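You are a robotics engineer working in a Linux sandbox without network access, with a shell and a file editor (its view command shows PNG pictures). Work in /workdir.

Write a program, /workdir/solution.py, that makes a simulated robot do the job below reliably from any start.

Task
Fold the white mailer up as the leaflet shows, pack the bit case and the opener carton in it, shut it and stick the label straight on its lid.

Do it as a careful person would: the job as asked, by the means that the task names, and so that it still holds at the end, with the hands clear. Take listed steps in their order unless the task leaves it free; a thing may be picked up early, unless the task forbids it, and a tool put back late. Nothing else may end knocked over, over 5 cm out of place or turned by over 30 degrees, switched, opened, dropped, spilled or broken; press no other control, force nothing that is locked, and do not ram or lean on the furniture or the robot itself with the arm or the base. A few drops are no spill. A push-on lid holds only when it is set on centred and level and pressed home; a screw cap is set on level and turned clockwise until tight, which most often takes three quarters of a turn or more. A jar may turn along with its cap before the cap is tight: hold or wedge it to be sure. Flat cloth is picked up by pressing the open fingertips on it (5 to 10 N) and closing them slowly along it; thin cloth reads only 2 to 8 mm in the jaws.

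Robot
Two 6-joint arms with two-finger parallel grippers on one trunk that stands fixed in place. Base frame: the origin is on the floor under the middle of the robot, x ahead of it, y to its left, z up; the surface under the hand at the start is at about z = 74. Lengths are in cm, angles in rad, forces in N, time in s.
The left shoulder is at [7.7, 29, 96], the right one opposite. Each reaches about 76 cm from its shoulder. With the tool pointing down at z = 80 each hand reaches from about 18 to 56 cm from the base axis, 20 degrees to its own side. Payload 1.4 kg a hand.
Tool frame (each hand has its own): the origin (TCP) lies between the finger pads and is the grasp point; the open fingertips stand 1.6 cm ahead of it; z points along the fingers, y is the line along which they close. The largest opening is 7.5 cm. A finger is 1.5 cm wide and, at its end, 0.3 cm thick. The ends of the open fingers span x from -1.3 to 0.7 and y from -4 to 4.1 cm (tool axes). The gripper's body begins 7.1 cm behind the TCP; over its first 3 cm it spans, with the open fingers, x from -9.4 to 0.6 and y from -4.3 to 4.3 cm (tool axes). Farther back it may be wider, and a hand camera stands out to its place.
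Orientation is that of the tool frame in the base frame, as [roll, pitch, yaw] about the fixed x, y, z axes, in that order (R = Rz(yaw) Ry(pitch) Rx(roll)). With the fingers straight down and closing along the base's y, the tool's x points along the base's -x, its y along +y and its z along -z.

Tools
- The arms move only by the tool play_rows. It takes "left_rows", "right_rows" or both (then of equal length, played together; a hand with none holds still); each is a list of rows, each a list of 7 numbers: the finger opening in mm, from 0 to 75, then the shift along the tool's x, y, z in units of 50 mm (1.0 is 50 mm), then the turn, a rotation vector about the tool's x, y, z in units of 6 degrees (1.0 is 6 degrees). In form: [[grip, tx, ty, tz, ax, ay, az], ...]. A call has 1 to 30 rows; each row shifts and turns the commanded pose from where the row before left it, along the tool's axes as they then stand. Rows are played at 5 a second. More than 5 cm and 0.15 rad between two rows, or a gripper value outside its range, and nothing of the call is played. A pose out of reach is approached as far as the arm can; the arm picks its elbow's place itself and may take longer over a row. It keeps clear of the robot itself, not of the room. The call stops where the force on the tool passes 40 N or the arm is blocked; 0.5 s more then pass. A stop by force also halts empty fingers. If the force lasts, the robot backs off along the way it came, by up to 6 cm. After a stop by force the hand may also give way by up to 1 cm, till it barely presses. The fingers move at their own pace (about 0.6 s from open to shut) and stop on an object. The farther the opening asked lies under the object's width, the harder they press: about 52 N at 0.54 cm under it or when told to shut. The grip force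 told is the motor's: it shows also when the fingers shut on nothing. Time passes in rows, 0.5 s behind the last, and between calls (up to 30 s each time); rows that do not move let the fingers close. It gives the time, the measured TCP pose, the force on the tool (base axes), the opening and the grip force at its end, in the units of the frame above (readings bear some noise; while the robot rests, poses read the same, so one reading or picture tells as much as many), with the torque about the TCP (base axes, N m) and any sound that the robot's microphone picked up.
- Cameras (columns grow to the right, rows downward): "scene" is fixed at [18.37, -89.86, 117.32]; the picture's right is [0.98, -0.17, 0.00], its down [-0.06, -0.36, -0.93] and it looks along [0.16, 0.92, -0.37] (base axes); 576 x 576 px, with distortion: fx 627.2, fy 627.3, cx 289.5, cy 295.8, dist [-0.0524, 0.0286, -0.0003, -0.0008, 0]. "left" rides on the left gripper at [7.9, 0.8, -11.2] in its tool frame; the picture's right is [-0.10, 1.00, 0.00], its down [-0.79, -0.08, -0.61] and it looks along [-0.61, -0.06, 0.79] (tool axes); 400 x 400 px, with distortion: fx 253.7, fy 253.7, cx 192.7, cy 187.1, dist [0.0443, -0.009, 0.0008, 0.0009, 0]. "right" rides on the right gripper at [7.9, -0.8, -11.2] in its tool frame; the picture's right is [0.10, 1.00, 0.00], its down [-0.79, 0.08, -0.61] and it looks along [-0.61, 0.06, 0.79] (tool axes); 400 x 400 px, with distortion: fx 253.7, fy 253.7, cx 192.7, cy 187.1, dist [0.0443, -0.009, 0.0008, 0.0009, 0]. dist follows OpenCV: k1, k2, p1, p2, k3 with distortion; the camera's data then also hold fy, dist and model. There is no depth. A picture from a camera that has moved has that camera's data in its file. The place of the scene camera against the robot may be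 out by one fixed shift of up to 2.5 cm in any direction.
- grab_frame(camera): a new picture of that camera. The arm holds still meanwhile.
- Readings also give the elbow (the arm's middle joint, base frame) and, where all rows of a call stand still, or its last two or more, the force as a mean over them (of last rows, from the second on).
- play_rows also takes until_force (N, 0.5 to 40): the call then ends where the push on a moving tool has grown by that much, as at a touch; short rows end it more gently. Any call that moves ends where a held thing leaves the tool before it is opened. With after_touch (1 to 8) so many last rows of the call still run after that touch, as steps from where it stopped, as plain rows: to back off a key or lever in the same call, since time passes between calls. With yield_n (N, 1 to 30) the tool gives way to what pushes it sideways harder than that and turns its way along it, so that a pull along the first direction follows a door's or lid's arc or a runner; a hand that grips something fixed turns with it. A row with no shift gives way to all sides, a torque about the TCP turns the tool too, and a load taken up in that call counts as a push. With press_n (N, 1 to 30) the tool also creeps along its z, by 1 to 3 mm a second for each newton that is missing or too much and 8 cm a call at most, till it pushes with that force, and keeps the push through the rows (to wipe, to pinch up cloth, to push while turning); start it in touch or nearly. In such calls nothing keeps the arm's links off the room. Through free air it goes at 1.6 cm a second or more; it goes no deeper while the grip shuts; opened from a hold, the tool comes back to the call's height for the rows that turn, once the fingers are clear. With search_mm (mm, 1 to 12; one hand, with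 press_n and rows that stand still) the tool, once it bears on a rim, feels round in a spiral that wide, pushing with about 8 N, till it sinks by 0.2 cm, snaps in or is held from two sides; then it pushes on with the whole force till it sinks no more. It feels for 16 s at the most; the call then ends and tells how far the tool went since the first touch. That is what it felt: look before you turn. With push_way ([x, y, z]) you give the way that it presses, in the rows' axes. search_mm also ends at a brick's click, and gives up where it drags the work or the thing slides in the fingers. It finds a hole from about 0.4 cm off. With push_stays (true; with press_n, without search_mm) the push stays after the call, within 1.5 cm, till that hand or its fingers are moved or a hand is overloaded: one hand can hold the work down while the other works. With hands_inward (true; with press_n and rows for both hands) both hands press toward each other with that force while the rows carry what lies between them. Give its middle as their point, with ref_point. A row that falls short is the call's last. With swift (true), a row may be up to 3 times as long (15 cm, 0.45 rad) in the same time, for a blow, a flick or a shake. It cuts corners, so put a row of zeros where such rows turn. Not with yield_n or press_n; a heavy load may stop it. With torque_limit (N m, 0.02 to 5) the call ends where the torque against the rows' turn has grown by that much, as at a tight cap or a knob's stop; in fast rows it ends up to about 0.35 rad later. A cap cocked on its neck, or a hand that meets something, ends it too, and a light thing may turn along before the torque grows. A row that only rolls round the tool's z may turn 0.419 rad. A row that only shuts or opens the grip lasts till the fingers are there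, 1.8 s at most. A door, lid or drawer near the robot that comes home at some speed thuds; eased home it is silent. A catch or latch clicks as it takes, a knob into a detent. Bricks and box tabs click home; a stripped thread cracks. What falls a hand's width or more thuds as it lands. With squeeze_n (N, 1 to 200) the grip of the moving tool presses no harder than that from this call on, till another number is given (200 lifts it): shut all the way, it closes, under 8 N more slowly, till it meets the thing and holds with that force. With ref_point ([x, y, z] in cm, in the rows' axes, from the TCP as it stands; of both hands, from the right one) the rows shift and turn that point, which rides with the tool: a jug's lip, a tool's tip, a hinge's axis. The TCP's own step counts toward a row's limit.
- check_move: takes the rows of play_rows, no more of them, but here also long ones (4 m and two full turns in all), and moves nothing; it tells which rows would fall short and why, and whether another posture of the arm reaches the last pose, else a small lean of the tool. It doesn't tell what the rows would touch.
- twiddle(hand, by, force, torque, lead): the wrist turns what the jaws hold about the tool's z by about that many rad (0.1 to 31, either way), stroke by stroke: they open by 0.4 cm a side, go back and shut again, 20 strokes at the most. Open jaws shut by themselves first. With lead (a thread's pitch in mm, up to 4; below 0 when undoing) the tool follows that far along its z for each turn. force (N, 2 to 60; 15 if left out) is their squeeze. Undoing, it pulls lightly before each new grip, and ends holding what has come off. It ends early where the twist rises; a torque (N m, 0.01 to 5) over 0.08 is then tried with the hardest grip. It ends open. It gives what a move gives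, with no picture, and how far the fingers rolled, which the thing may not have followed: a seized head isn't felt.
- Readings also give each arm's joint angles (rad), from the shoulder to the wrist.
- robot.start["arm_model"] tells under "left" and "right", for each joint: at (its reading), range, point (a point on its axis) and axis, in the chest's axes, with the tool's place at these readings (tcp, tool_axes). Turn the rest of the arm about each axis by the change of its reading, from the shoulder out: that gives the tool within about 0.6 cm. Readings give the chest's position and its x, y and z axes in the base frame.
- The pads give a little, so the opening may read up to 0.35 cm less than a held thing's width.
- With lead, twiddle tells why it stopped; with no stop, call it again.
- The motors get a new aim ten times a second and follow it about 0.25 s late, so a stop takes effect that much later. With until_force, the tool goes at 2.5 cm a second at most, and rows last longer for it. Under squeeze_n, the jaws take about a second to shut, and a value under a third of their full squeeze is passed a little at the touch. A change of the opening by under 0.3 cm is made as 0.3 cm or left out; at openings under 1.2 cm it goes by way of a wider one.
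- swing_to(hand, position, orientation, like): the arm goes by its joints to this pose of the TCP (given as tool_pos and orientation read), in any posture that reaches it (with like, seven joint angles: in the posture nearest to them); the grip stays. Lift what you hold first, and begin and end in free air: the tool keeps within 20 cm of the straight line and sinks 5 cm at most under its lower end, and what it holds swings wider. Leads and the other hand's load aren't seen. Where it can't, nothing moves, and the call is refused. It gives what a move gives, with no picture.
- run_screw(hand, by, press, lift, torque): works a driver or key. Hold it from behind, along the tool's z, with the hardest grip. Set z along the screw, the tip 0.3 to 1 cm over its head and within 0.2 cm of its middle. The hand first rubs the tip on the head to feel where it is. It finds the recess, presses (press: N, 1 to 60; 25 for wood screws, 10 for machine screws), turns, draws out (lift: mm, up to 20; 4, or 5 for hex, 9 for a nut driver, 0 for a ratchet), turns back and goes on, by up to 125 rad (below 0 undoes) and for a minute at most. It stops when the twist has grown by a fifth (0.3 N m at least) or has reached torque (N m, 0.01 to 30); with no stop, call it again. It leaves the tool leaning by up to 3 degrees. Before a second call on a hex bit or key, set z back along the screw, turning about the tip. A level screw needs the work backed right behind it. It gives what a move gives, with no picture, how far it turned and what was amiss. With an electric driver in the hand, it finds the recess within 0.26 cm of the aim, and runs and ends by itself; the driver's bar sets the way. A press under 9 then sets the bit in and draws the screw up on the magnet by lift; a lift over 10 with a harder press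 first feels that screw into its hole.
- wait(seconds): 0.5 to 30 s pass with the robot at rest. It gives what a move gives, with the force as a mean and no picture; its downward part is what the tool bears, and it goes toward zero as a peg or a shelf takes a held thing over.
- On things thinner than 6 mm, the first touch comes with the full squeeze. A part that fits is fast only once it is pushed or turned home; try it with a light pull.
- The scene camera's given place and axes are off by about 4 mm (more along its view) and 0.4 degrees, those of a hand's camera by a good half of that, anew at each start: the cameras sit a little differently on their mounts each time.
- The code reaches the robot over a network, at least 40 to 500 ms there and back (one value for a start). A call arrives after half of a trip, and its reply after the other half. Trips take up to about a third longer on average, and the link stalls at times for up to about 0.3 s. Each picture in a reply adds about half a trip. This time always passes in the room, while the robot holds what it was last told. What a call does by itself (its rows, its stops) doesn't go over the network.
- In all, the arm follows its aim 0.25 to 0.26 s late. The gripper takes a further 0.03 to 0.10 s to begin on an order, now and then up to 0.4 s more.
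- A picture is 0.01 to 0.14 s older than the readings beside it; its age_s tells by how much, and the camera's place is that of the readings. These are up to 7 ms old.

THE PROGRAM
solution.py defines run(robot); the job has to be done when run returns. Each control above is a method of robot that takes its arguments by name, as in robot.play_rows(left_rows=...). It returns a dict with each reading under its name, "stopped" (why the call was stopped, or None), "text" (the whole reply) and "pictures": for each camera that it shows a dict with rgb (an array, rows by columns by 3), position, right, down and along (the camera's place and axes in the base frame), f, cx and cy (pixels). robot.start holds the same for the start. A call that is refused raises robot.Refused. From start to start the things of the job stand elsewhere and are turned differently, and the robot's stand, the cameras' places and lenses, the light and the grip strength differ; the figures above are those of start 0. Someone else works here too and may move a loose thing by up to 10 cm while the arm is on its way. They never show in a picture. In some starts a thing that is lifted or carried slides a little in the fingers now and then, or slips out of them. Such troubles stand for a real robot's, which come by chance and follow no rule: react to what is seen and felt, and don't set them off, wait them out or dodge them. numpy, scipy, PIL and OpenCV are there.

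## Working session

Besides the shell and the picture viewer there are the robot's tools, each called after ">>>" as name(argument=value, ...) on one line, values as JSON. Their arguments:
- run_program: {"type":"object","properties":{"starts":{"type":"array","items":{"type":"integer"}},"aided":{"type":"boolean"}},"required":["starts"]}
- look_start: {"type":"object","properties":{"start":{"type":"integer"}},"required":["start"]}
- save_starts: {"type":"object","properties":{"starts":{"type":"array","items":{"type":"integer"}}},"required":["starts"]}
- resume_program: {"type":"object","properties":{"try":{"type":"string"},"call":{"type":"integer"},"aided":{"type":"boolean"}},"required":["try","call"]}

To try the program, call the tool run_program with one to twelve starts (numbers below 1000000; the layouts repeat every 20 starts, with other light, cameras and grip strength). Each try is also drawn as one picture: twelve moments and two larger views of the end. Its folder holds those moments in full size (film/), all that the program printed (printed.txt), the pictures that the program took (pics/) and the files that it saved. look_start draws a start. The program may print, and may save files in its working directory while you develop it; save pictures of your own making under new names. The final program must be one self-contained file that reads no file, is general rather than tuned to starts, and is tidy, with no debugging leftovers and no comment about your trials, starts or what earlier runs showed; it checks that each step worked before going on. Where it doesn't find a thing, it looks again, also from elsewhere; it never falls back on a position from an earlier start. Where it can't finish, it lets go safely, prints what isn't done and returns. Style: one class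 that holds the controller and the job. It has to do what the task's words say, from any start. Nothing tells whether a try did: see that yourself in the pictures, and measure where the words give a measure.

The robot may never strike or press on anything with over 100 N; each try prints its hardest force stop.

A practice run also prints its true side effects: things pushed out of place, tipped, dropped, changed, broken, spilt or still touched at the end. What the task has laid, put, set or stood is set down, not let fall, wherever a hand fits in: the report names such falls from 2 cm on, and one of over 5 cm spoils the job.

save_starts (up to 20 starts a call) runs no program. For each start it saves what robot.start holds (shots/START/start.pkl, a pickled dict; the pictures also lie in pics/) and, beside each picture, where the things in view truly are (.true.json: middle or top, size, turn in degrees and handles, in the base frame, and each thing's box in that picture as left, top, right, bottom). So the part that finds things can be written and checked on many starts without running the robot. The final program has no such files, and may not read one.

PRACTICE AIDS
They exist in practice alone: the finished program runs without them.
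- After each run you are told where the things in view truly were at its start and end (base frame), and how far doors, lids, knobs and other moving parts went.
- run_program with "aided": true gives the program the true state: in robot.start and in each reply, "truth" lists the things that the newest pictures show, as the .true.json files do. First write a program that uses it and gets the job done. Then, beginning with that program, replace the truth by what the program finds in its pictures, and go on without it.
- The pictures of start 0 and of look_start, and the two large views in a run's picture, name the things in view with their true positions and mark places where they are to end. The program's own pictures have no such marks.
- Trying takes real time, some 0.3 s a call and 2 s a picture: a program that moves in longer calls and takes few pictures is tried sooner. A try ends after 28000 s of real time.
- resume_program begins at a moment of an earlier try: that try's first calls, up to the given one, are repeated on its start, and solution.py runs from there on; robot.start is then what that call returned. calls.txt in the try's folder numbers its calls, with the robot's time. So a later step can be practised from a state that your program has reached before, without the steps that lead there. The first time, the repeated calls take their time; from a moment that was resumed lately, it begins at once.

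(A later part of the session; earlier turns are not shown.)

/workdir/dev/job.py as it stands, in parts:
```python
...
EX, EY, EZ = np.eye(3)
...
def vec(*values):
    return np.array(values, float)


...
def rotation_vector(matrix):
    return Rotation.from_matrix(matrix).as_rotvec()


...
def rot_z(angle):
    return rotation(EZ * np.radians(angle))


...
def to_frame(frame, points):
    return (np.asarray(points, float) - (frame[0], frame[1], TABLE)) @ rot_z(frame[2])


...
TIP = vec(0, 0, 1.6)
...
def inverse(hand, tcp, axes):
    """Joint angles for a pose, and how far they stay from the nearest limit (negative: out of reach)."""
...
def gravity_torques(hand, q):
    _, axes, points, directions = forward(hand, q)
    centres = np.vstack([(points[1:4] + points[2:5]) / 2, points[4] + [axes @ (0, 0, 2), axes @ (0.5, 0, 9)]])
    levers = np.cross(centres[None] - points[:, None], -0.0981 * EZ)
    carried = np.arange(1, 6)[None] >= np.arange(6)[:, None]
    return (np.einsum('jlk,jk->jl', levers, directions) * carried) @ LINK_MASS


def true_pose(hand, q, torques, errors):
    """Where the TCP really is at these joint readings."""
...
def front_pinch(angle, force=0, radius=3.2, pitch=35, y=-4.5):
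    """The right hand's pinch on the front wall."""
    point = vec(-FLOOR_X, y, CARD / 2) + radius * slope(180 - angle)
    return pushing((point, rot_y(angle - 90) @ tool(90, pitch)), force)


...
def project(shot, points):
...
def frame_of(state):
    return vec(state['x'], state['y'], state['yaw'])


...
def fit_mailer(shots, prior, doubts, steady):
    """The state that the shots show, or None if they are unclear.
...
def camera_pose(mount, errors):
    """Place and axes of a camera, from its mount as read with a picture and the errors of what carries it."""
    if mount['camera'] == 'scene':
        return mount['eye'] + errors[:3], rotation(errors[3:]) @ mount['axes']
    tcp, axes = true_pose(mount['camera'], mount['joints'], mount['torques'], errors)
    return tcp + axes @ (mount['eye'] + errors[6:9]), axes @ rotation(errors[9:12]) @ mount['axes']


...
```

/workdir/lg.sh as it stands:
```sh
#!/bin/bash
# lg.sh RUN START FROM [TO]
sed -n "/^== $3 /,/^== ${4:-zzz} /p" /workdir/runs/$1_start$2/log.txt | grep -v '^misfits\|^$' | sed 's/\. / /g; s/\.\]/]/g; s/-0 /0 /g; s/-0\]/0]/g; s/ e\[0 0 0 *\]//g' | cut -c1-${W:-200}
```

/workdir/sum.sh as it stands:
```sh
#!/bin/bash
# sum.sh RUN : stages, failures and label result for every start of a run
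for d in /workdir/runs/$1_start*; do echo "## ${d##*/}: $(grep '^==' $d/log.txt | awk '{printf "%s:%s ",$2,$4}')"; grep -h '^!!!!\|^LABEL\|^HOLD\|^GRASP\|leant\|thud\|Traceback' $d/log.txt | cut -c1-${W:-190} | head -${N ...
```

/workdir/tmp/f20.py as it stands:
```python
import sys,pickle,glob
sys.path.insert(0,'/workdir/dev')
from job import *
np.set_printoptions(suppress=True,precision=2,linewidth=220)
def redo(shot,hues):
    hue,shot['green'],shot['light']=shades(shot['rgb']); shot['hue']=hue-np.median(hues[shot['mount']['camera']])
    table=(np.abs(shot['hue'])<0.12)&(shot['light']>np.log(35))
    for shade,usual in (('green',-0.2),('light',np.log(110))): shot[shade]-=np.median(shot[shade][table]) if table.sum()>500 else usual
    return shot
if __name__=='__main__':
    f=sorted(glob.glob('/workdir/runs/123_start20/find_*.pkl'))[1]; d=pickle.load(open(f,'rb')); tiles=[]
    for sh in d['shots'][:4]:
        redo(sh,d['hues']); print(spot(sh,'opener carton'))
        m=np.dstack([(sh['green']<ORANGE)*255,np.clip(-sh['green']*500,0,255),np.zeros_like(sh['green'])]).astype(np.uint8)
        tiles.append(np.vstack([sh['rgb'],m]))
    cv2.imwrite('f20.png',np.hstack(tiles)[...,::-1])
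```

>>> run_program(starts=[201,208,207], aided=true)

```text
start 201: the program ran to its end; ended at 467 s after 351 calls; force stops 0; side effects: none; picture: runs/132_start201/film.png
truly, at the start (base frame, cm): white mailer middle [26.1, -4.1, 74.1], turned -115.0 degrees; bit case middle [33.3, 34.1, 74.9], turned 139.0 degrees; white mailer inside top [26.4, -4.3, 74.3], turned -115.0 degrees; opener carton middle [43.6, 26.9, 74.9], turned 86.0 degrees; label middle [39.2, -40.0, 81.5], turned -74.0 degrees; white mailer back wall middle [33.8, -7.8, 74.1], turned to -0.0 degrees (shut 90.0, open 0.0); white mailer right back ear middle [28.8, -18.0, 74.1], turned to 0.0 degrees (shut 90.0, open 0.0); white mailer lid middle [41.4, -11.4, 74.1], turned to -0.0 degrees (shut 90.0, open 0.0); white mailer right lid wing middle [36.8, -20.9, 74.1], turned to 0.0 degrees (shut 90.0, open 0.0); white mailer left wall top middle [32.9, 10.3, 74.1], turned to 0.0 degrees (shut 90.0, open 0.0); white mailer right outer wall middle [20.7, -15.4, 74.1], turned to -0.0 degrees (shut 90.0, open 0.0); white mailer left outer wall middle [31.4, 7.2, 74.1], turned to -0.0 degrees (shut 90.0, open 0.0); white mailer left inner wall middle [34.4, 13.4, 74.1], turned to 0.0 degrees (shut 90.0, open 0.0); white mailer left front ear middle [23.3, 9.8, 74.1], turned to -0.0 degrees (shut 90.0, open 0.0); white mailer left back ear middle [38.5, 2.6, 74.1], turned to 0.0 degrees (shut 90.0, open 0.0); white mailer right wall top middle [19.2, -18.5, 74.1], turned to 0.0 degrees (shut 90.0, open 0.0)
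truly, at the end (base frame, cm): white mailer middle [40.2, 3.8, 74.1], turned -85.0 degrees; bit case middle [33.6, 39.3, 74.9], turned 180.0 degrees; white mailer inside top [40.6, 3.8, 74.3], turned -85.0 degrees; opener carton middle [48.5, 35.2, 74.9], turned 0.0 degrees; label middle [39.2, -40.0, 81.5], turned -74.0 degrees; white mailer left lid wing middle [46.0, 14.8, 85.4], turned to 13.0 degrees (shut 90.0, open 0.0); white mailer right lid wing middle [48.4, -6.1, 85.2], turned to 0.0 degrees (shut 90.0, open 0.0); white mailer left back ear middle [45.9, 15.1, 77.2], turned to -40.0 degrees (shut 90.0, open 0.0); white mailer right inner wall middle [41.9, -15.6, 74.4], turned to 1.2 degrees (shut 90.0, open 0.0); white mailer left inner wall middle [38.4, 23.1, 74.2], turned to 0.0 degrees (shut 90.0, open 0.0); white mailer right wall top middle [41.6, -12.2, 74.2], turned to 1.2 degrees (shut 90.0, open 0.0); white mailer left wall top middle [38.7, 19.7, 74.2], turned to 0.1 degrees (shut 90.0, open 0.0); white mailer right outer wall middle [41.3, -8.7, 74.2], turned to 0.5 degrees (shut 90.0, open 0.0); white mailer left outer wall middle [39.0, 16.2, 74.2], turned to 0.0 degrees (shut 90.0, open 0.0); white mailer right back ear middle [47.9, -6.4, 77.2], turned to -39.9 degrees (shut 90.0, open 0.0); white mailer right front ear middle [32.8, -8.3, 74.2], turned to 1.3 degrees (shut 90.0, open 0.0)
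truly, parts that move: white mailer back wall turns from 90 (shut) to 0 (open) degrees: -0 at the start, -0 to 161.7 on the way, 92.7 at the end; white mailer right back ear turns from 90 (shut) to 0 (open) degrees: 0 at the start, -75.4 to 0 on the way, -39.9 at the end; white mailer lid turns from 90 (shut) to 0 (open) degrees: -0 at the start, -54.3 to 22.1 on the way, -27.5 at the end; white mailer right lid wing turns from 90 (shut) to 0 (open) degrees: 0 at the start, 0 to 0 on the way, 0 at the end; white mailer left wall top turns from 90 (shut) to 0 (open) degrees: 0 at the start, 0 to 0.1 on the way, 0.1 at the end; white mailer right outer wall turns from 90 (shut) to 0 (open) degrees: -0 at the start, -0 to 5 on the way, 0.5 at the end; white mailer left outer wall turns from 90 (shut) to 0 (open) degrees: -0 at the start, -0 to 0.9 on the way, 0 at the end; white mailer left inner wall turns from 90 (shut) to 0 (open) degrees: 0 at the start, 0 to 0 on the way, 0 at the end
Trying to make room: the opener carton slipped from the fingers.
Trying to make room: the opener carton slipped from the fingers.
Trying to fold the front wall: the right hand missed the front wall.
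Trying to fold the front wall: a move was stopped (out of reach).
Trying to fold the front wall: a move was stopped (out of reach).
Trying to fold the front wall: a move was stopped (out of reach).
Trying to fold the front wall: a move was stopped (out of reach).
Trying to fold the front wall: a move was stopped (out of reach).
Not done: fold the front wall, fold the left side, fold the right side.

start 208: the program ran to its end; ended at 469 s after 315 calls; force stops 0; side effects: swap box left side is still touched; swap box left inner is still touched; picture: runs/132_start208/film.png
truly, at the start (base frame, cm): white mailer middle [32.5, -19.2, 74.1], turned -97.0 degrees; bit case middle [27.9, 25.7, 74.9], turned 101.0 degrees; white mailer inside top [32.9, -19.3, 74.3], turned -97.0 degrees; opener carton middle [44.0, 16.5, 74.9], turned -174.0 degrees; label middle [36.6, -44.3, 81.5], turned -97.0 degrees; white mailer left inner wall middle [34.8, 0.0, 74.1], turned to 0.0 degrees (shut 90.0, open 0.0); white mailer right outer wall middle [31.0, -31.6, 74.1], turned to -0.0 degrees (shut 90.0, open 0.0); white mailer back wall middle [41.0, -20.2, 74.1], turned to -0.0 degrees (shut 90.0, open 0.0); white mailer left wall top middle [34.4, -3.4, 74.1], turned to 0.0 degrees (shut 90.0, open 0.0); white mailer left front ear middle [25.5, -6.9, 74.1], turned to -0.0 degrees (shut 90.0, open 0.0); white mailer front wall middle [24.1, -18.2, 74.1], turned to 0.0 degrees (shut 90.0, open 0.0); white mailer right back ear middle [39.5, -31.5, 74.1], turned to 0.0 degrees (shut 90.0, open 0.0); white mailer right front ear middle [22.8, -29.5, 74.1], turned to -0.0 degrees (shut 90.0, open 0.0); white mailer left outer wall middle [34.0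, -6.8, 74.1], turned to -0.0 degrees (shut 90.0, open 0.0); white mailer right wall top middle [30.6, -35.1, 74.1], turned to 0.0 degrees (shut 90.0, open 0.0); white mailer right inner wall middle [30.2, -38.5, 74.1], turned to 0.0 degrees (shut 90.0, open 0.0)
truly, at the end (base frame, cm): white mailer middle [39.0, 17.4, 74.2], turned -87.0 degrees; bit case middle [34.2, 35.2, 74.9], turned -179.0 degrees; opener carton middle [51.2, 35.5, 74.9], turned -178.0 degrees; label middle [36.6, -44.3, 81.5], turned -97.0 degrees; white mailer left front ear middle [35.6, 26.3, 77.2], turned to 89.5 degrees (shut 90.0, open 0.0); white mailer left inner wall middle [38.6, 26.1, 77.5], turned to 99.7 degrees (shut 90.0, open 0.0); white mailer left outer wall middle [38.5, 26.8, 77.3], turned to 89.7 degrees (shut 90.0, open 0.0); white mailer left wall top middle [38.6, 26.4, 80.5], turned to 80.6 degrees (shut 90.0, open 0.0); white mailer left back ear middle [41.9, 26.6, 77.4], turned to 89.5 degrees (shut 90.0, open 0.0); white mailer front wall middle [33.6, 17.2, 77.3], turned to 90.2 degrees (shut 90.0, open 0.0); white mailer back wall middle [44.8, 17.7, 77.3], turned to 83.7 degrees (shut 90.0, open 0.0); white mailer left lid wing middle [46.9, 28.3, 85.1], turned to 11.8 degrees (shut 90.0, open 0.0); white mailer lid middle [47.9, 17.9, 84.9], turned to -25.5 degrees (shut 90.0, open 0.0); white mailer right wall top middle [39.5, 8.4, 80.5], turned to 83.0 degrees (shut 90.0, open 0.0); white mailer right lid wing middle [48.4, 7.4, 84.9], turned to 0.0 degrees (shut 90.0, open 0.0); white mailer right inner wall middle [39.4, 8.8, 77.5], turned to 96.3 degrees (shut 90.0, open 0.0)
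truly, parts that move: white mailer left inner wall turns from 90 (shut) to 0 (open) degrees: 0 at the start, 0 to 117.8 on the way, 99.7 at the end; white mailer right outer wall turns from 90 (shut) to 0 (open) degrees: -0 at the start, -0 to 90.4 on the way, 89.6 at the end; white mailer back wall turns from 90 (shut) to 0 (open) degrees: -0 at the start, -0 to 162.7 on the way, 83.7 at the end; white mailer left wall top turns from 90 (shut) to 0 (open) degrees: 0 at the start, 0 to 81.3 on the way, 80.6 at the end; white mailer left front ear turns from 90 (shut) to 0 (open) degrees: -0 at the start, -68.3 to 143 on the way, 89.5 at the end; white mailer front wall turns from 90 (shut) to 0 (open) degrees: 0 at the start, 0 to 158 on the way, 90.2 at the end; white mailer right back ear turns from 90 (shut) to 0 (open) degrees: 0 at the start, -77.3 to 149.7 on the way, 89.4 at the end; white mailer right front ear turns from 90 (shut) to 0 (open) degrees: -0 at the start, -68.3 to 147.9 on the way, 89.5 at the end

start 207: the program ran to its end; ended at 528 s after 330 calls; force stops 1, the hardest at 55 N; side effects: swap box left side is still touched; swap box left inner is still touched; picture: runs/132_start207/film.png
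truly, at the start (base frame, cm): white mailer middle [35.2, -14.4, 74.1], turned -94.0 degrees; bit case middle [37.1, 23.4, 74.9], turned -102.0 degrees; white mailer inside top [35.6, -14.4, 74.3], turned -94.0 degrees; opener carton middle [48.1, 13.2, 74.9], turned 125.0 degrees; label middle [46.0, -46.6, 81.5], turned -105.0 degrees; white mailer right outer wall middle [34.4, -26.8, 74.1], turned to -0.0 degrees (shut 90.0, open 0.0); white mailer right front ear middle [26.1, -25.2, 74.1], turned to -0.0 degrees (shut 90.0, open 0.0); white mailer right wall top middle [34.1, -30.3, 74.1], turned to 0.0 degrees (shut 90.0, open 0.0); white mailer front wall middle [26.7, -13.8, 74.1], turned to 0.0 degrees (shut 90.0, open 0.0); white mailer right back ear middle [42.8, -26.3, 74.1], turned to 0.0 degrees (shut 90.0, open 0.0); white mailer right inner wall middle [33.9, -33.7, 74.1], turned to 0.0 degrees (shut 90.0, open 0.0); white mailer back wall middle [43.7, -14.9, 74.1], turned to -0.0 degrees (shut 90.0, open 0.0); white mailer left inner wall middle [36.5, 5.0, 74.1], turned to 0.0 degrees (shut 90.0, open 0.0); white mailer left front ear middle [27.6, -2.5, 74.1], turned to -0.0 degrees (shut 90.0, open 0.0); white mailer left wall top middle [36.3, 1.6, 74.1], turned to 0.0 degrees (shut 90.0, open 0.0); white mailer right lid wing middle [51.4, -26.0, 74.1], turned to 0.0 degrees (shut 90.0, open 0.0)
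truly, at the end (base frame, cm): white mailer middle [38.3, 17.5, 74.2], turned -89.0 degrees; bit case middle [34.9, 35.2, 74.9], turned 180.0 degrees; opener carton middle [51.6, 35.3, 74.9], turned 179.0 degrees; label middle [46.0, -46.6, 81.5], turned -105.0 degrees; white mailer left front ear middle [35.1, 26.5, 77.1], turned to 89.5 degrees (shut 90.0, open 0.0); white mailer left inner wall middle [38.1, 26.2, 77.5], turned to 101.7 degrees (shut 90.0, open 0.0); white mailer left outer wall middle [38.1, 26.9, 77.3], turned to 89.9 degrees (shut 90.0, open 0.0); white mailer left wall top middle [38.1, 26.5, 80.5], turned to 78.7 degrees (shut 90.0, open 0.0); white mailer left back ear middle [41.4, 26.6, 77.4], turned to 89.5 degrees (shut 90.0, open 0.0); white mailer front wall middle [32.9, 17.4, 77.3], turned to 90.6 degrees (shut 90.0, open 0.0); white mailer back wall middle [44.1, 17.7, 77.3], turned to 83.4 degrees (shut 90.0, open 0.0); white mailer left lid wing middle [46.6, 28.2, 85.1], turned to 10.8 degrees (shut 90.0, open 0.0); white mailer lid middle [47.2, 17.7, 84.9], turned to -25.2 degrees (shut 90.0, open 0.0); white mailer right wall top middle [38.5, 8.5, 80.5], turned to 79.5 degrees (shut 90.0, open 0.0); white mailer right lid wing middle [47.4, 7.2, 84.9], turned to 0.0 degrees (shut 90.0, open 0.0); white mailer right inner wall middle [38.5, 8.9, 77.5], turned to 99.8 degrees (shut 90.0, open 0.0)
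truly, parts that move: white mailer right outer wall turns from 90 (shut) to 0 (open) degrees: -0 at the start, -0 to 90.4 on the way, 89.6 at the end; white mailer right front ear turns from 90 (shut) to 0 (open) degrees: -0 at the start, -28.4 to 146.4 on the way, 89.5 at the end; white mailer right wall top turns from 90 (shut) to 0 (open) degrees: 0 at the start, 0 to 88.6 on the way, 79.5 at the end; white mailer front wall turns from 90 (shut) to 0 (open) degrees: 0 at the start, 0 to 147.3 on the way, 90.6 at the end; white mailer right back ear turns from 90 (shut) to 0 (open) degrees: 0 at the start, -77 to 148.5 on the way, 89.4 at the end; white mailer right inner wall turns from 90 (shut) to 0 (open) degrees: 0 at the start, 0 to 117.1 on the way, 99.8 at the end; white mailer back wall turns from 90 (shut) to 0 (open) degrees: -0 at the start, -0 to 162.5 on the way, 83.4 at the end; white mailer left inner wall turns from 90 (shut) to 0 (open) degrees: 0 at the start, 0 to 118 on the way, 101.7 at the end
Trying to make room: a move was stopped (stopped in row 5 (left hand): the force on the tool passed its limit at 55 N (the readings are from after the stop); the commanded pose is now the measured one).
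Trying to make room: the bit case slipped from the fingers.
```

```bash
cd /workdir; N=3 ./sum.sh 132; grep -h "^left \|^right \|^anchor" runs/132_start201/log.txt | cut -c1-220; W=240 ./lg.sh 132 201 front | head -60
```

```text
## 132_start201: prepare:0 clear:19 square:91 back:183 front:258 end:351 
!!!! FAIL make room the opener carton slipped from the fingers ['clear_table:1265']
!!!! FAIL make room the opener carton slipped from the fingers ['clear_table:1265']
!!!! FAIL fold the front wall the right hand missed the front wall ['fold_front_wall:1439', 'raise_front_wall:1427']
## 132_start207: prepare:0 clear:19 square:63 back:108 front:170 left:206 right:268 end:330 
!!!! FAIL make room a move was stopped (stopped in row 5 (left hand): the force on the tool passed its limit at 55 N (the readings are from after the stop); the commanded pose is now the mea
!!!! FAIL make room the bit case slipped from the fingers ['let_go:1924']
## 132_start208: prepare:0 clear:19 square:55 back:100 front:158 left:194 right:250 end:315 
anchor (array([ 26.1,  -4.1, -25.4]), array([ 26.3,  -3.8, -25.8]))
left [-0.2 -0.2 -0.  -3.4 -0.7 -1. ] [ 1.2  0.1 -0.3 -0.2 -0.6  0.   0.   0.4  0.  -0.1 -0.1 -0.   0.1  0.5  0.2 -0.8 -0.1 -0. ]
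right [-0.1 -0.1  0.1  0.2  0.3 -0.9] [ 1.4  1.1  0.4 -0.4 -0.8 -0.3  0.   0.5  0.1  0.   0.3  0.   0.1 -0.5 -0.1 -0.1  0.8  0.2]
anchor (array([27.6,  0. , -3.6]), array([27.7,  0.1, -3.8]))
left [-0.3 -0.3  0.3 -3.8 -0.4 -1.1] [ 0.8  0.4 -0.9  0.  -1.  -0.   0.   0.7 -0.1  0.1 -0.6 -0.   0.2  0.3  0.4 -1.1  0.1  0.1]
right [-0.1 -0.2  0.2  0.   0.5 -0.9] [ 1.2  1.   0.1 -0.6 -0.8 -0.2  0.   1.   0.3 -0.1 -0.1  0.  -0.  -0.3 -0.   0.4  0.9  0. ]
== front call 258
259 [373] take_lid:1348 L[7.3 6.5 12.1] e[0.2 0 -0.2] F[-5 0 0] o4.97 | box[-0.1  0.2 -0.1]
260 [374] take_lid:1349 L[7.2 6.4 12.1] e[0.1 -0.1 -0.2] F[-4 -1 0] o0.21 | lid -23 Lwing 6
261 [377] raise_front_wall:1420 R[-9.6 -5.2 5.4] e[-0.1 -0.2 0.1] F[0 -1 3] o7.5 
262 [378] raise_front_wall:1421 R[-9.6 -5.1 3.3] e[-0.2 -0.1 0.1] F[0 0 3] o7.5 
263 [380] raise_front_wall:1422 L[7.4 6.5 18.7] e[0.3 0 -0.4] F[-1 1 -4] o0.24 | back 82 lid -26 box[0   2.8 -4.5]t15
264 [381] raise_front_wall:1423 R[-6.9 -5 3.5] e[-0.2 0 -0.1] F[-2 -1 4] o7.5 | back 86 lid -29 Rfe 7 box[ 1.1  2.9 -4.1]t16
265 [382] raise_front_wall:1424 L[7.1 5.9 13.8] e[0 -0.6 0.7] F[2 1 4] o0.21 | back 100 Rfe 5 Router 5 box[ 0.3  1.5 -3.7]t5
266 [384] raise_front_wall:1426 R[-7.1 -5 3.1] e[0 0 -0.1] F[0 -1 2] o5.0 | box[ 0.3  1.5 -3.7]t5
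267 [385] raise_front_wall:1426 R[-7.4 -5 2.7] e[0 0 -0.1] F[1 0 3] o2.5 | box[ 0.3  1.5 -3.7]t5
268 [387] raise_front_wall:1426 R[-7.7 -5.1 2.2] e[0.1 -0.1 -0.2] F[1 0 2] o0.0 | box[ 0.3  1.5 -3.7]t5
!!!! FAIL fold the front wall the right hand missed the front wall ['fold_front_wall:1439', 'raise_front_wall:1427']
270 [388] back_out:1050 L[7.2 5.8 13.9] e[0.1 -0.1 0.1] F[-5 2 0] o0.21 | box[ 0.2  1.3 -3.7]t5
271 [389] back_out:1052 L[7.2 5.9 13.8] e[0.1 -0.1 0 ] F[3 0 1] o2.71 | back 96 Lwing 13 Rfe 1 Router 0 box[ 0.2  1.1 -4.1]
272 [391] back_out:1055 L[8.1 12.6 15.6] e[0.2 0 -0.1] F[-3 -1 0] o2.71 | back 93 lid -28
273 [392] back_out:1050 R[-7.6 -5.2 2.1] e[0.1 -0.1 -0.1] F[0 -1 1] o0.0 
274 [394] back_out:1055 R[-12.1 -8.2 14.9] e[0.1 0 -0.1] F[0 0 -3] o0.0 
275 [396] review:1943 L[-1 20.9 14.8] e[0 -0.1 -0.2] F[2 0 1] o7.5 R[-1 -21.3 15.2] e[0 -0.3 0.2] F[3 0 1] o7.5 
278 LOOK review:1944 [40.4 3.9 5.2] w0.02 438/502 ERR [0 0 0.3] 
279 [400] take_lid:1347 L[6.2 17.7 14.7] F[-6 0 0] o7.5 | box[-0.1 0  -0.3] !! out of reach left hand out of reach, approached as far as the arm can: row 8 (row 8: joint 4 at its end (1 is at the shoulder); short by 1.2 cm
280 [401] take_lid:1347 L[6.3 17.6 14.6] F[-5 0 0] o7.5  !! out of reach left hand out of reach, approached as far as the arm can: row 1 (row 1: joint 4 at its end (1 is at the shoulder); short by 1.2 cm
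281 [402] take_lid:1348 L[6.5 17.2 14.3] F[-6 0 0] o7.5  !! out of reach left hand out of reach, approached as far as the arm can: row 1 (row 1: joint 4 at its end (1 is at the shoulder); short by 1.3 cm
!!!! FAIL fold the front wall a move was stopped (out of reach) ['fold_front_wall:1439', 'raise_front_wall:1416', 'take_lid:1348']
283 [403] back_out:1050 L[6.5 17.2 14.3] F[-5 1 0] o7.5 
284 [404] back_out:1055 L[6.3 18.1 14.1] F[5 1 0] o7.5  !! out of reach left hand out of reach, approached as far as the arm can: row 1 (row 1: joint 4 at its end (1 is at the shoulder); short by 1.2 cm
285 [405] back_out:1055 L[6.2 18.7 14.1] F[4 0 -1] o7.5  !! out of reach left hand out of reach, approached as far as the arm can: row 1 (row 1: joint 4 at its end (1 is at the shoulder); short by 3.2 cm
286 [405] back_out:1055 L[6.1 19.4 14 ] F[5 0 0] o7.5  !! out of reach left hand out of reach, approached as far as the arm can: row 1 (row 1: joint 4 at its end (1 is at the shoulder); short by 1.8 cm
287 [406] back_out:1055 L[6.1 19.9 14 ] F[4 0 0] o7.5  !! out of reach left hand out of reach, approached as far as the arm can: row 1 (row 1: joint 4 at its end (1 is at the shoulder); short by 4.4 cm
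288 [407] back_out:1050 R[0 -22.7 15.1] F[-1 0 -1] o7.5 
289 [408] review:1943 L[5.8 20.7 14.2] F[-1 -1 -2] o7.5 R[-0.2 -22.5 15.1] F[1 -1 0] o7.5  !! out of reach left hand out of reach, approached as far as the arm can: row 1 (row 1: joint 4 at its end (1 is at the shoulder); short by 3.0 cm
290 [410] review:1943 L[-1.1 21.1 15.2] e[-6.9 0.4 0.9] F[4 0 1] o7.5 R[-1.1 -20.9 14.9] e[-0.9 1.6 -0.2] F[3 -1 0] o7.5 
293 LOOK review:1944 [40.4 4 5.1] w0.02 419/497 ERR [0.1 0.1 0.2] 
294 [414] take_lid:1347 L[6.3 17.9 14.8] F[-5 -1 0] o7.5  !! out of reach left hand out of reach, approached as far as the arm can: row 8 (row 8: joint 4 at its end (1 is at the shoulder); short by 1.2 cm
295 [415] take_lid:1347 L[6.3 17.8 14.6] F[0 0 0] o7.5  !! out of reach left hand out of reach, approached as far as the arm can: row 1 (row 1: joint 4 at its end (1 is at the shoulder); short by 1.0 cm
296 [416] take_lid:1348 L[6.5 17.3 14.4] F[-5 0 0] o7.5  !! out of reach left hand out of reach, approached as far as the arm can: row 1 (row 1: joint 4 at its end (1 is at the shoulder); short by 1.5 cm
!!!! FAIL fold the front wall a move was stopped (out of reach) ['fold_front_wall:1439', 'raise_front_wall:1416', 'take_lid:1348']
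298 [417] back_out:1050 L[6.5 17.3 14.4] F[-5 0 0] o7.5 
299 [418] back_out:1055 L[6.4 18.2 14.3] F[5 0 0] o7.5  !! out of reach left hand out of reach, approached as far as the arm can: row 1 (row 1: joint 4 at its end (1 is at the shoulder); short by 1.2 cm
300 [419] back_out:1055 L[6.4 18.7 14.2] F[5 0 0] o7.5  !! out of reach left hand out of reach, approached as far as the arm can: row 1 (row 1: joint 4 at its end (1 is at the shoulder); short by 3.2 cm
301 [420] back_out:1055 L[6.2 19.5 14.2] F[5 0 0] o7.5  !! out of reach left hand out of reach, approached as far as the arm can: row 1 (row 1: joint 4 at its end (1 is at the shoulder); short by 1.9 cm
302 [420] back_out:1055 L[6.2 19.9 14.2] F[4 0 0] o7.5  !! out of reach left hand out of reach, approached as far as the arm can: row 1 (row 1: joint 4 at its end (1 is at the shoulder); short by 4.7 cm
303 [421] back_out:1050 R[-1.1 -20.9 14.9] e[0 0.1 0 ] F[2 0 0] o7.5 
304 [423] back_out:1055 R[-2.1 -23.7 21.3] e[0 0.1 0.1] F[1 0 -1] o7.5 
305 [424] review:1943 L[5.6 21.8 14.5] F[5 1 0] o7.5 R[-2 -23.4 20.7] F[0 0 2] o7.5  !! out of reach left hand out of reach, approached as far as the arm can: row 1 (row 1: joint 4 at its end (1 is at the shoulder); short by 2.1 cm
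306 [426] review:1943 L[-1 21.1 14.8] e[-6.6 -0.7 0.3] F[4 0 0] o7.5 R[-1.1 -20.8 14.9] e[0.9 2.6 -5.8] F[1 0 2] o7.5 
309 LOOK review:1944 [40.4 4 5.1] w0.02 435/501 ERR [0 0.1 0.3] 
310 [429] take_lid:1347 L[6.3 18 14.5] F[-5 -1 0] o7.5  !! out of reach left hand out of reach, approached as far as the arm can: row 8 (row 8: joint 4 at its end (1 is at the shoulder); short by 1.2 cm
311 [430] take_lid:1347 L[6.4 17.8 14.4] F[-7 -1 -1] o7.5  !! out of reach left hand out of reach, approached as far as the arm can: row 1 (row 1: joint 4 at its end (1 is at the shoulder); short by 1.1 cm
312 [431] take_lid:1348 L[6.5 17.5 14.3] F[-6 0 -1] o7.5  !! out of reach left hand out of reach, approached as far as the arm can: row 1 (row 1: joint 4 at its end (1 is at the shoulder); short by 1.6 cm
!!!! FAIL fold the front wall a move was stopped (out of reach) ['fold_front_wall:1439', 'raise_front_wall:1416', 'take_lid:1348']
314 [432] back_out:1050 L[6.5 17.5 14.3] F[-5 -1 0] o7.5 
315 [433] back_out:1055 L[6.3 18.5 14 ] F[2 0 0] o7.5  !! out of reach left hand out of reach, approached as far as the arm can: row 1 (row 1: joint 4 at its end (1 is at the shoulder); short by 1.2 cm
316 [434] back_out:1055 L[6.2 18.9 14 ] F[5 1 0] o7.5  !! out of reach left hand out of reach, approached as far as the arm can: row 1 (row 1: joint 4 at its end (1 is at the shoulder); short by 2.9 cm
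317 [435] back_out:1055 L[6.2 19.7 14 ] F[-3 -1 -1] o7.5  !! out of reach left hand out of reach, approached as far as the arm can: row 1 (row 1: joint 4 at its end (1 is at the shoulder); short by 1.9 cm
318 [435] back_out:1055 L[6.1 20.1 14 ] F[1 0 -1] o7.5  !! out of reach left hand out of reach, approached as far as the arm can: row 1 (row 1: joint 4 at its end (1 is at the shoulder); short by 4.5 cm
319 [436] back_out:1050 R[-1 -20.6 14.7] e[0.1 0.1 -0.1] F[-1 -1 1] o7.5 
320 [438] back_out:1055 R[-2.1 -23.6 20.8] e[0 0 -0.4] F[-1 0 -2] o7.5 
321 [439] review:1943 L[5.8 21.1 14.2] F[5 0 1] o7.5 R[-2 -23.4 20.4] F[0 0 2] o7.5  !! out of reach left hand out of reach, approached as far as the arm can: row 1 (row 1: joint 4 at its end (1 is at the shoulder); short by 2.9 cm
322 [441] review:1943 L[-0.8 21.2 15.1] e[-6.6 0.1 0.9] F[4 1 0] o7.5 R[-0.7 -20.9 15.1] e[1.2 2.5 -5.4] F[0 0 0] o7.5 
325 LOOK review:1944 [40.4 4 5.1] w0.02 436/502 ERR [0 0.1 0.3] 
```

```bash
cd /workdir; W=260 ./lg.sh 132 207 clear square | sed -n 1,45p; W=200 ./lg.sh 132 201 clear square | grep -B3 -A1 "FAIL" | head -30
```

```text
== clear call 19
20 [25] clear_table:1256 L[-0.8 48.4 22 ] e[0.4 0.1 0.4] F[5 1 2] o7.49 | box[ 0  0 0]
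22 [27] clear_table:1256 L[2.7 38.6 11.6] e[0.3 0 0 ] F[-5 0 0] o7.49 
found bit case [36.7 23  77.9] error [-0.01, -0.51] -0.4 pictures 2
24 [30] clear_table:1256 L[-1.3 48.4 21.6] e[-0.2 0 -0.1] F[4 0 2] o7.49 
26 [34] clear_table:1256 L[13 30.8 11.7] e[0.3 0 0 ] F[-9 1 0] o7.49 
found opener carton [ 47.7  13  -54.4] error [-0.09, -0.36] 0.3 pictures 2
28 [37] pick:1215 L[2 37.3 11.6] e[-0.3 -0.2 0 ] F[6 0 0] o7.49 
found bit case [36.7 23.1 77.8] error [-0.0, -0.4] -0.5 pictures 1
30 [42] pick:1217 L[-1.1 37.4 3.4] e[-0.3 -0.1 0.2] F[-1 0 2] o7.49 
32 [44] pick:1219 L[-0.5 37.5 0.8] e[0.2 0 0.1] F[0 -1 1] o7.49 
34 [47] pick:1221 L[-0.4 37.5 0.8] e[0.3 0 0.1] F[0 -1 1] o4.79 
35 [48] pick:1223 L[-0.5 37.6 3.4] e[0.2 0.1 -0.3] F[0 0 -4] o4.79 
36 [52] clear_table:1265 L[-3.3 49.2 3.5] e[-0.1 0 -0.2] F[3 0 -2] o4.79 
38 [54] set_down:1245 L[-3.5 49.3 2.2] F[-1 1 7] o4.59  !! stopped in row 5 (left hand): the force on the tool passed its limit at 55 N (the readings are from after the stop); the commanded pose is now the measured one stopped in row 5 (left hand): the force o
!!!! FAIL make room a move was stopped (stopped in row 5 (left hand): the force on the tool passed its limit at 55 N (the readings are from after the stop); the commanded pose is now the measured one) ['clear_table:1266', 'set_down:1245']
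40 [56] let_go:1924 L[-3.8 49.4 10 ] e[-0.2 0.1 0 ] F[0 0 0] o2.48 
!!!! FAIL make room the bit case slipped from the fingers ['let_go:1924']
42 [58] back_out:1050 L[-3.9 49.4 10 ] e[-0.2 0 0 ] F[0 0 0] o0.33 
43 [59] back_out:1052 L[-3.9 49.3 10 ] e[-0.2 0 0 ] F[0 -1 0] o2.81 
44 [60] back_out:1055 L[-5.4 49.4 16.9] e[0.1 0.1 0.1] F[0 0 -1] o2.81 
45 [61] back_out:1050 R[10.6 -9.3 13 ] F[0 1 -1] o7.49 
46 [62] back_out:1055 R[9.7 -10.2 19.6] e[0.1 -0.3 -0.2] F[0 0 -3] o7.49 
47 [65] clear_table:1256 L[-0.9 49.4 11.5] e[-0.1 -0.1 -0.1] F[-5 -1 0] o7.42 
found bit case [34.5 34.8  0 ] error [0.04, -0.46] -0.3 pictures 1
49 [68] clear_table:1256 L[12.4 31 11.5] e[0.1 0.3 -0.2] F[-8 1 -2] o7.42 
found opener carton [ 47.5  12.9 -54.5] error [-0.23, -0.45] 0.2 pictures 1
51 [70] pick:1215 L[12 30.7 11.5] e[-0.1 0.1 -0.1] F[6 1 0] o7.42 
found opener carton [ 47.6  12.8 -54.6] error [-0.13, -0.56] 0.1 pictures 1
53 [76] pick:1217 L[10.9 27.7 3.4] e[0 -0.2 0.2] F[0 0 2] o7.42 
55 [79] pick:1219 L[10.8 27.8 0.8] e[-0.1 -0.1 0.1] F[-1 -1 2] o7.42 
57 [82] pick:1221 L[10.9 27.8 0.8] e[0 -0.1 0.1] F[1 0 1] o4.16 
58 [83] pick:1223 L[10.7 27.8 3.4] e[-0.2 -0.1 -0.3] F[-3 2 -2] o4.16 
59 [86] clear_table:1265 L[12.9 50.1 3.9] e[0.1 -0.1 0.2] F[2 1 0] o4.16 
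61 [88] set_down:1245 L[13.1 50.3 1.2] e[0.1 0 0.7] F[0 0 8] o4.16 
62 [90] set_down:1246 L[13.1 50.3 0.9] e[0 -0.1 0.4] F[0 0 2] o5.15 
63 [91] set_down:1248 L[13.1 50.2 9.9] e[0 -0.2 -0.1] F[2 1 -2] o5.15 
== square call 63
48 [67] pick:1223 L[2.1 35.1 3.4] e[-0.2 -0.2 -0.3] F[-2 0 -3] o4.12 
49 [70] clear_table:1265 L[4.1 40.8 3.8] F[-1 0 0] o2.27  !! stopped in row 11 (left hand): the held thing left the tool; the commanded pose is now the measured one stopped in row 11 (left hand): the 
50 [71] clear_table:1265 
!!!! FAIL make room the opener carton slipped from the fingers ['clear_table:1265']
52 [72] back_out:1050 L[4.1 40.8 3.8] F[-1 0 0] o0.0 
--
67 [94] pick:1223 L[3.2 38.5 3.4] e[0.1 0 -0.3] F[-2 -2 0] o3.81 
68 [95] clear_table:1265 L[3.3 38.5 3.5] F[1 0 -2] o3.01  !! stopped in row 1 (left hand): the held thing left the tool; the commanded pose is now the measured one stopped in row 1 (left hand): the he
69 [96] clear_table:1265 
!!!! FAIL make room the opener carton slipped from the fingers ['clear_table:1265']
71 [97] back_out:1050 L[3.3 38.5 3.5] F[0 0 -2] o0.0 
```

```bash
cd /workdir; grep -h "raise_front_wall:14.. L" runs/13[02]_start*/log.txt | grep "t1[0-9]\|t2[0-9]\|t3[0-9]" | cut -c1-170; W=200 ./lg.sh 132 208 front left | head -18
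```

```text
178 [251] raise_front_wall:1417 L[7.3 6.4 18.6] e[0. -0.1 -0.4] F[0 -1 -2] o0.22 | back 80 box[ 0.4 -0.  -0.5]t14
148 [284] raise_front_wall:1417 L[7.3 6.4 18.8] e[0.1 -0.1 -0.2] F[0 0 -1] o0.22 | back 81 box[ 0.4  0.1 -0.7]t15
139 [210] raise_front_wall:1417 L[7.4 6.6 18.7] e[0.1 0.1 -0.3] F[0 0 -3] o0.23 | back 81 box[ 0.3  0.1 -0.8]t14
166 [267] raise_front_wall:1417 L[6.9 6.4 18.9] e[-0.1 -0.1 -0.2] F[-6 0 -3] o0.22 | back 81 lid -25 box[ 0.6  0.3 -0.4]t16
152 [257] raise_front_wall:1417 L[7.1 6.4 18.6] e[-0. -0.1 -0.4] F[1 -1 -3] o0.22 | back 81 box[ 0.3  0.2 -0.1]t14
132 [217] raise_front_wall:1417 L[7.2 6.6 18.9] e[0.1 0.1 -0.2] F[-2 0 -2] o0.21 | back 81 box[ 0.5  0.2 -0.3]t15
139 [219] raise_front_wall:1417 L[7.2 6.5 18.7] e[0. 0. -0.4] F[-4 0 -2] o0.2 | back 81 box[ 0.1  0.2 -0.2]t14
129 [212] raise_front_wall:1417 L[7.2 6.4 18.8] e[0.1 -0.1 -0.3] F[0 0 -2] o0.2 | back 81 box[ 0.4  0.1 -0.2]t14
168 [311] raise_front_wall:1417 L[6.9 6.3 19. ] e[-0.1 -0.2 -0.2] F[1 -1 -2] o0.21 | back 81 lid -25 box[ 0.5  0.3 -0.3]t17
164 [230] raise_front_wall:1417 L[7.3 6.5 18.7] e[-0. -0. -0.3] F[-4 -1 -2] o0.2 | back 80 box[ 0.1  0.  -0.9]t13
157 [233] raise_front_wall:1417 L[7.2 6.7 18.7] e[0.1 0.2 -0.4] F[2 -1 -2] o0.21 | back 80 box[ 0.5  0.2 -0.5]t15
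165 [244] raise_front_wall:1417 L[7.3 6.4 18.5] e[-0. -0.1 -0.5] F[-2 0 -3] o0.21 | back 80 box[ 0.3  0.2 -0.1]t14
263 [380] raise_front_wall:1422 L[7.4 6.5 18.7] e[0.3 -0. -0.4] F[-1 1 -4] o0.24 | back 82 lid -26 box[-0.   2.8 -4.5]t15
175 [266] raise_front_wall:1422 L[7.2 6.5 18.9] e[0.1 0. -0.2] F[-1 -1 -3] o0.2 | back 81 lid -26 box[ 0.8  0.2 -0.3]t16
163 [229] raise_front_wall:1422 L[7.2 6.5 18.7] e[0. 0. -0.3] F[-1 0 -2] o0.22 | back 81 box[ 0.2  0.2 -0.5]t14
== front call 158
159 [223] take_lid:1348 L[7.2 6.6 12.3] e[0 0.1 0.1] F[-6 0 0] o4.99 | box[-0.1  0.2  0.3]
160 [224] take_lid:1349 L[7.2 6.5 12.3] F[4 -1 2] o0.22 | lid -26 Lwing 6
161 [227] raise_front_wall:1420 R[-9.6 -5.1 5.3] e[-0.2 -0.1 -0.1] F[1 -1 4] o7.5 
162 [228] raise_front_wall:1421 R[-9.5 -5.2 3.2] e[0 -0.2 -0.1] F[0 -1 3] o7.5 
163 [229] raise_front_wall:1422 L[7.2 6.5 18.7] e[0 0 -0.3] F[-1 0 -2] o0.22 | back 81 box[ 0.2  0.2 -0.5]t14
164 [230] raise_front_wall:1423 R[-6.9 -5 3.5] e[-0.2 0 -0.1] F[-2 -1 2] o7.5 | box[ 0.2  0.2 -0.4]t14
165 [232] raise_front_wall:1424 L[7.4 6.4 13.1] e[0.2 -0.1 0 ] F[1 0 1] o0.22 | back 101 box[ 0.6  0.2 -0.1]t4
166 [233] raise_front_wall:1426 R[-7.2 -5 3.1] e[-0.1 0 -0.1] F[0 0 2] o4.99 | back 105 lid -28 box[ 0.9  0.1 -0.1]t7
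167 [234] raise_front_wall:1426 R[-7.6 -5 2.6] e[-0.2 0 -0.2] F[0 -1 2] o2.51 | back 109 box[ 1.3  0.2 -0.1]t8
168 [235] raise_front_wall:1426 R[-7.3 -4.6 3.1] e[0.4 0.4 0.7] F[0 1 2] o0.25 | front 41 back 97 lid -26 box[1  0.6 0.3]t1
169 [236] raise_front_wall:1428 L[7.3 6.6 12.3] e[0.1 0.1 -0.3] F[4 0 0] o4.56 | front 40 back 93 Lwing 12 box[1  0.6 0.3]t2
170 [239] raise_front_wall:1429 R[-4.4 -4.8 3.8] e[1 0.2 0.4] F[-3 -1 20] o0.25 | front 86 back 90
171 [240] raise_front_wall:1430 L[7.3 15.4 14.9] e[0.1 -0.1 -0.3] F[3 0 0] o4.56 | box[1.2 0.6 0.3]
172 [242] raise_front_wall:1432 L[-1 21 15.2] e[0 0 0.2] F[4 0 1] o7.5 
175 LOOK raise_front_wall:1434 [40.8 4.2 9.1] lid-26 Lbe-41 w0.02 290/350 ERR [0.2 0.1 -0.1] 
176 [246] fold_front_wall:1441 L[2.4 5.7 3.1] e[-0.2 0.2 0 ] F[-3 2 2] o0.0 | box[-0.2 -0.1  0.1]
177 [246] fold_front_wall:1442 L[2.7 5.6 2.1] e[0.1 0.1 0 ] F[-3 2 1] o0.0 
```

```bash
cd /workdir/tmp; cat > replay.py <<'E'
"""replay the looks of a self-contained run, with the calibration of an aided run on the same start"""
from f20 import *
import json
def load(run,n,c,D):
    j=json.load(open(f'/workdir/runs/{run}/pics/{n:03d}_{c}.json')); rgb=cv2.imread(f'/workdir/runs/{run}/pics/{n:03d}_{c}.png')[...,::-1].copy()
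    l,_,r=np.linalg.svd(np.c_[j['right'],j['down'],j['along']]); m={'camera':c,'eye':vec(*j['position']),'axes':l@r}
    ref=[s for s in D['shots'] if s['mount']['camera']==c][0]['mount']; tip=None
    if c in HANDS:
        axes=m['axes']@ref['axes'].T; tcp=m['eye']-axes@ref['eye']; q=inverse(c,tcp,axes)[0]
        m=dict(ref,joints=q,torques=gravity_torques(c,q)); t,a=true_pose(c,q,m['torques'],D['errors'][c]); tip=(t+a@TIP,a)
    s={**j,'rgb':rgb,'mount':m,'table front':21,'tip':tip}; s['eye'],s['axes']=camera_pose(m,D['errors'][c]); return redo(s,D['hues'])
def mask(s,opening):
    tips = TIP + np.outer((-0.5, 0.5), opening * EY)
    first, last = np.sort(project({**s, **s['mount']}, tips)[:, 0]).astype(int)
    s['light'][262:] = s['light'][140:, :first + 8] = s['light'][140:, last - 8:] = -5
if __name__=='__main__':
    D=pickle.load(open('/workdir/runs/132_start201/look_278.pkl','rb')); st=dict(D['result']); st['front']=87
    for n,ol,orr,upd in ((245,7.5,.2,{}),(272,7.5,.2,{'front':92,'left front ear':-38,'right front ear':-38}),(285,7.5,.2,{'left front ear':85,'left back ear':85}),(294,0,.2,{}),(303,7.5,7.5,{}),(332,7.5,7.5,{})):
        S=[load('131_start201',n+i,c,D) for i,c in enumerate(('left','right','scene'))]; mask(S[0],ol); mask(S[1],orr); st.update(upd)
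        r=fit_mailer(S,st,{'front':range(0,110,12)},False)
        if r: st=r
        f=frame_of(st); print(n,r and f,{k:round(v) for k,v in st.items() if k in('front','back','lid','left front ear','right front ear','left outer')},'L',to_frame(f,S[0]['tip'][0]),'R',to_frame(f,S[1]['tip'][0]),'Rbase',S[1]['tip'][0],'Rrot',np.degrees(rotation_vector((rot_z(-f[2])@S[1]['tip'][1]).T@front_pinch(90)[1])))
E
python3 replay.py
```

```text
245 [42.43  3.85  9.21] {'front': 83, 'back': 94, 'lid': -23, 'left front ear': 0, 'left outer': 0, 'right front ear': 0} L [-2.84 20.22 15.11] R [-6.55 -5.79  3.98] Rbase [36.89 -2.92 77.98] Rrot [-3.87 -8.85  2.12]
272 [42.79  1.99  9.7 ] {'front': 131, 'back': 84, 'lid': -25, 'left front ear': -41, 'left outer': 0, 'right front ear': -38} L [-2.83 22.38 14.99] R [-6.22 -2.35  3.47] Rbase [37.06 -1.37 77.47] Rrot [-2.41  1.36  1.47]
285 [42.77  2.05  9.51] {'front': 131, 'back': 81, 'lid': -25, 'left front ear': 85, 'left outer': 0, 'right front ear': -38} L [-1.08 21.21 14.86] R [-6.11 -2.36  3.54] Rbase [37.13 -1.29 77.54] Rrot [-2.43  1.62  1.69]
294 [ 46.25 -13.51  10.55] {'front': 153, 'back': 132, 'lid': -29, 'left front ear': 86, 'left outer': 0, 'right front ear': -38} L [-0.95 36.14  1.76] R [-5.19 11.97  3.57] Rbase [38.96 -2.69 77.57] Rrot [-1.88  1.26 -0.07]
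303 [45.93  0.62 12.16] {'front': 150, 'back': 81, 'lid': -25, 'left front ear': 87, 'left outer': 0, 'right front ear': -37} L [-2.16 21.31 14.86] R [ -4.03 -20.23  14.99] Rbase [ 46.25 -20.    88.99] Rrot [-11.52  -9.31 -19.41]
332 [45.97  0.71 12.24] {'front': 150, 'back': 81, 'lid': -22, 'left front ear': 87, 'left outer': 0, 'right front ear': -37} L [-0.89 21.16 14.72] R [ -1.03 -20.94  14.77] Rbase [ 49.4  -19.97  88.77] Rrot [ -9.74 -10.11 -16.88]
```

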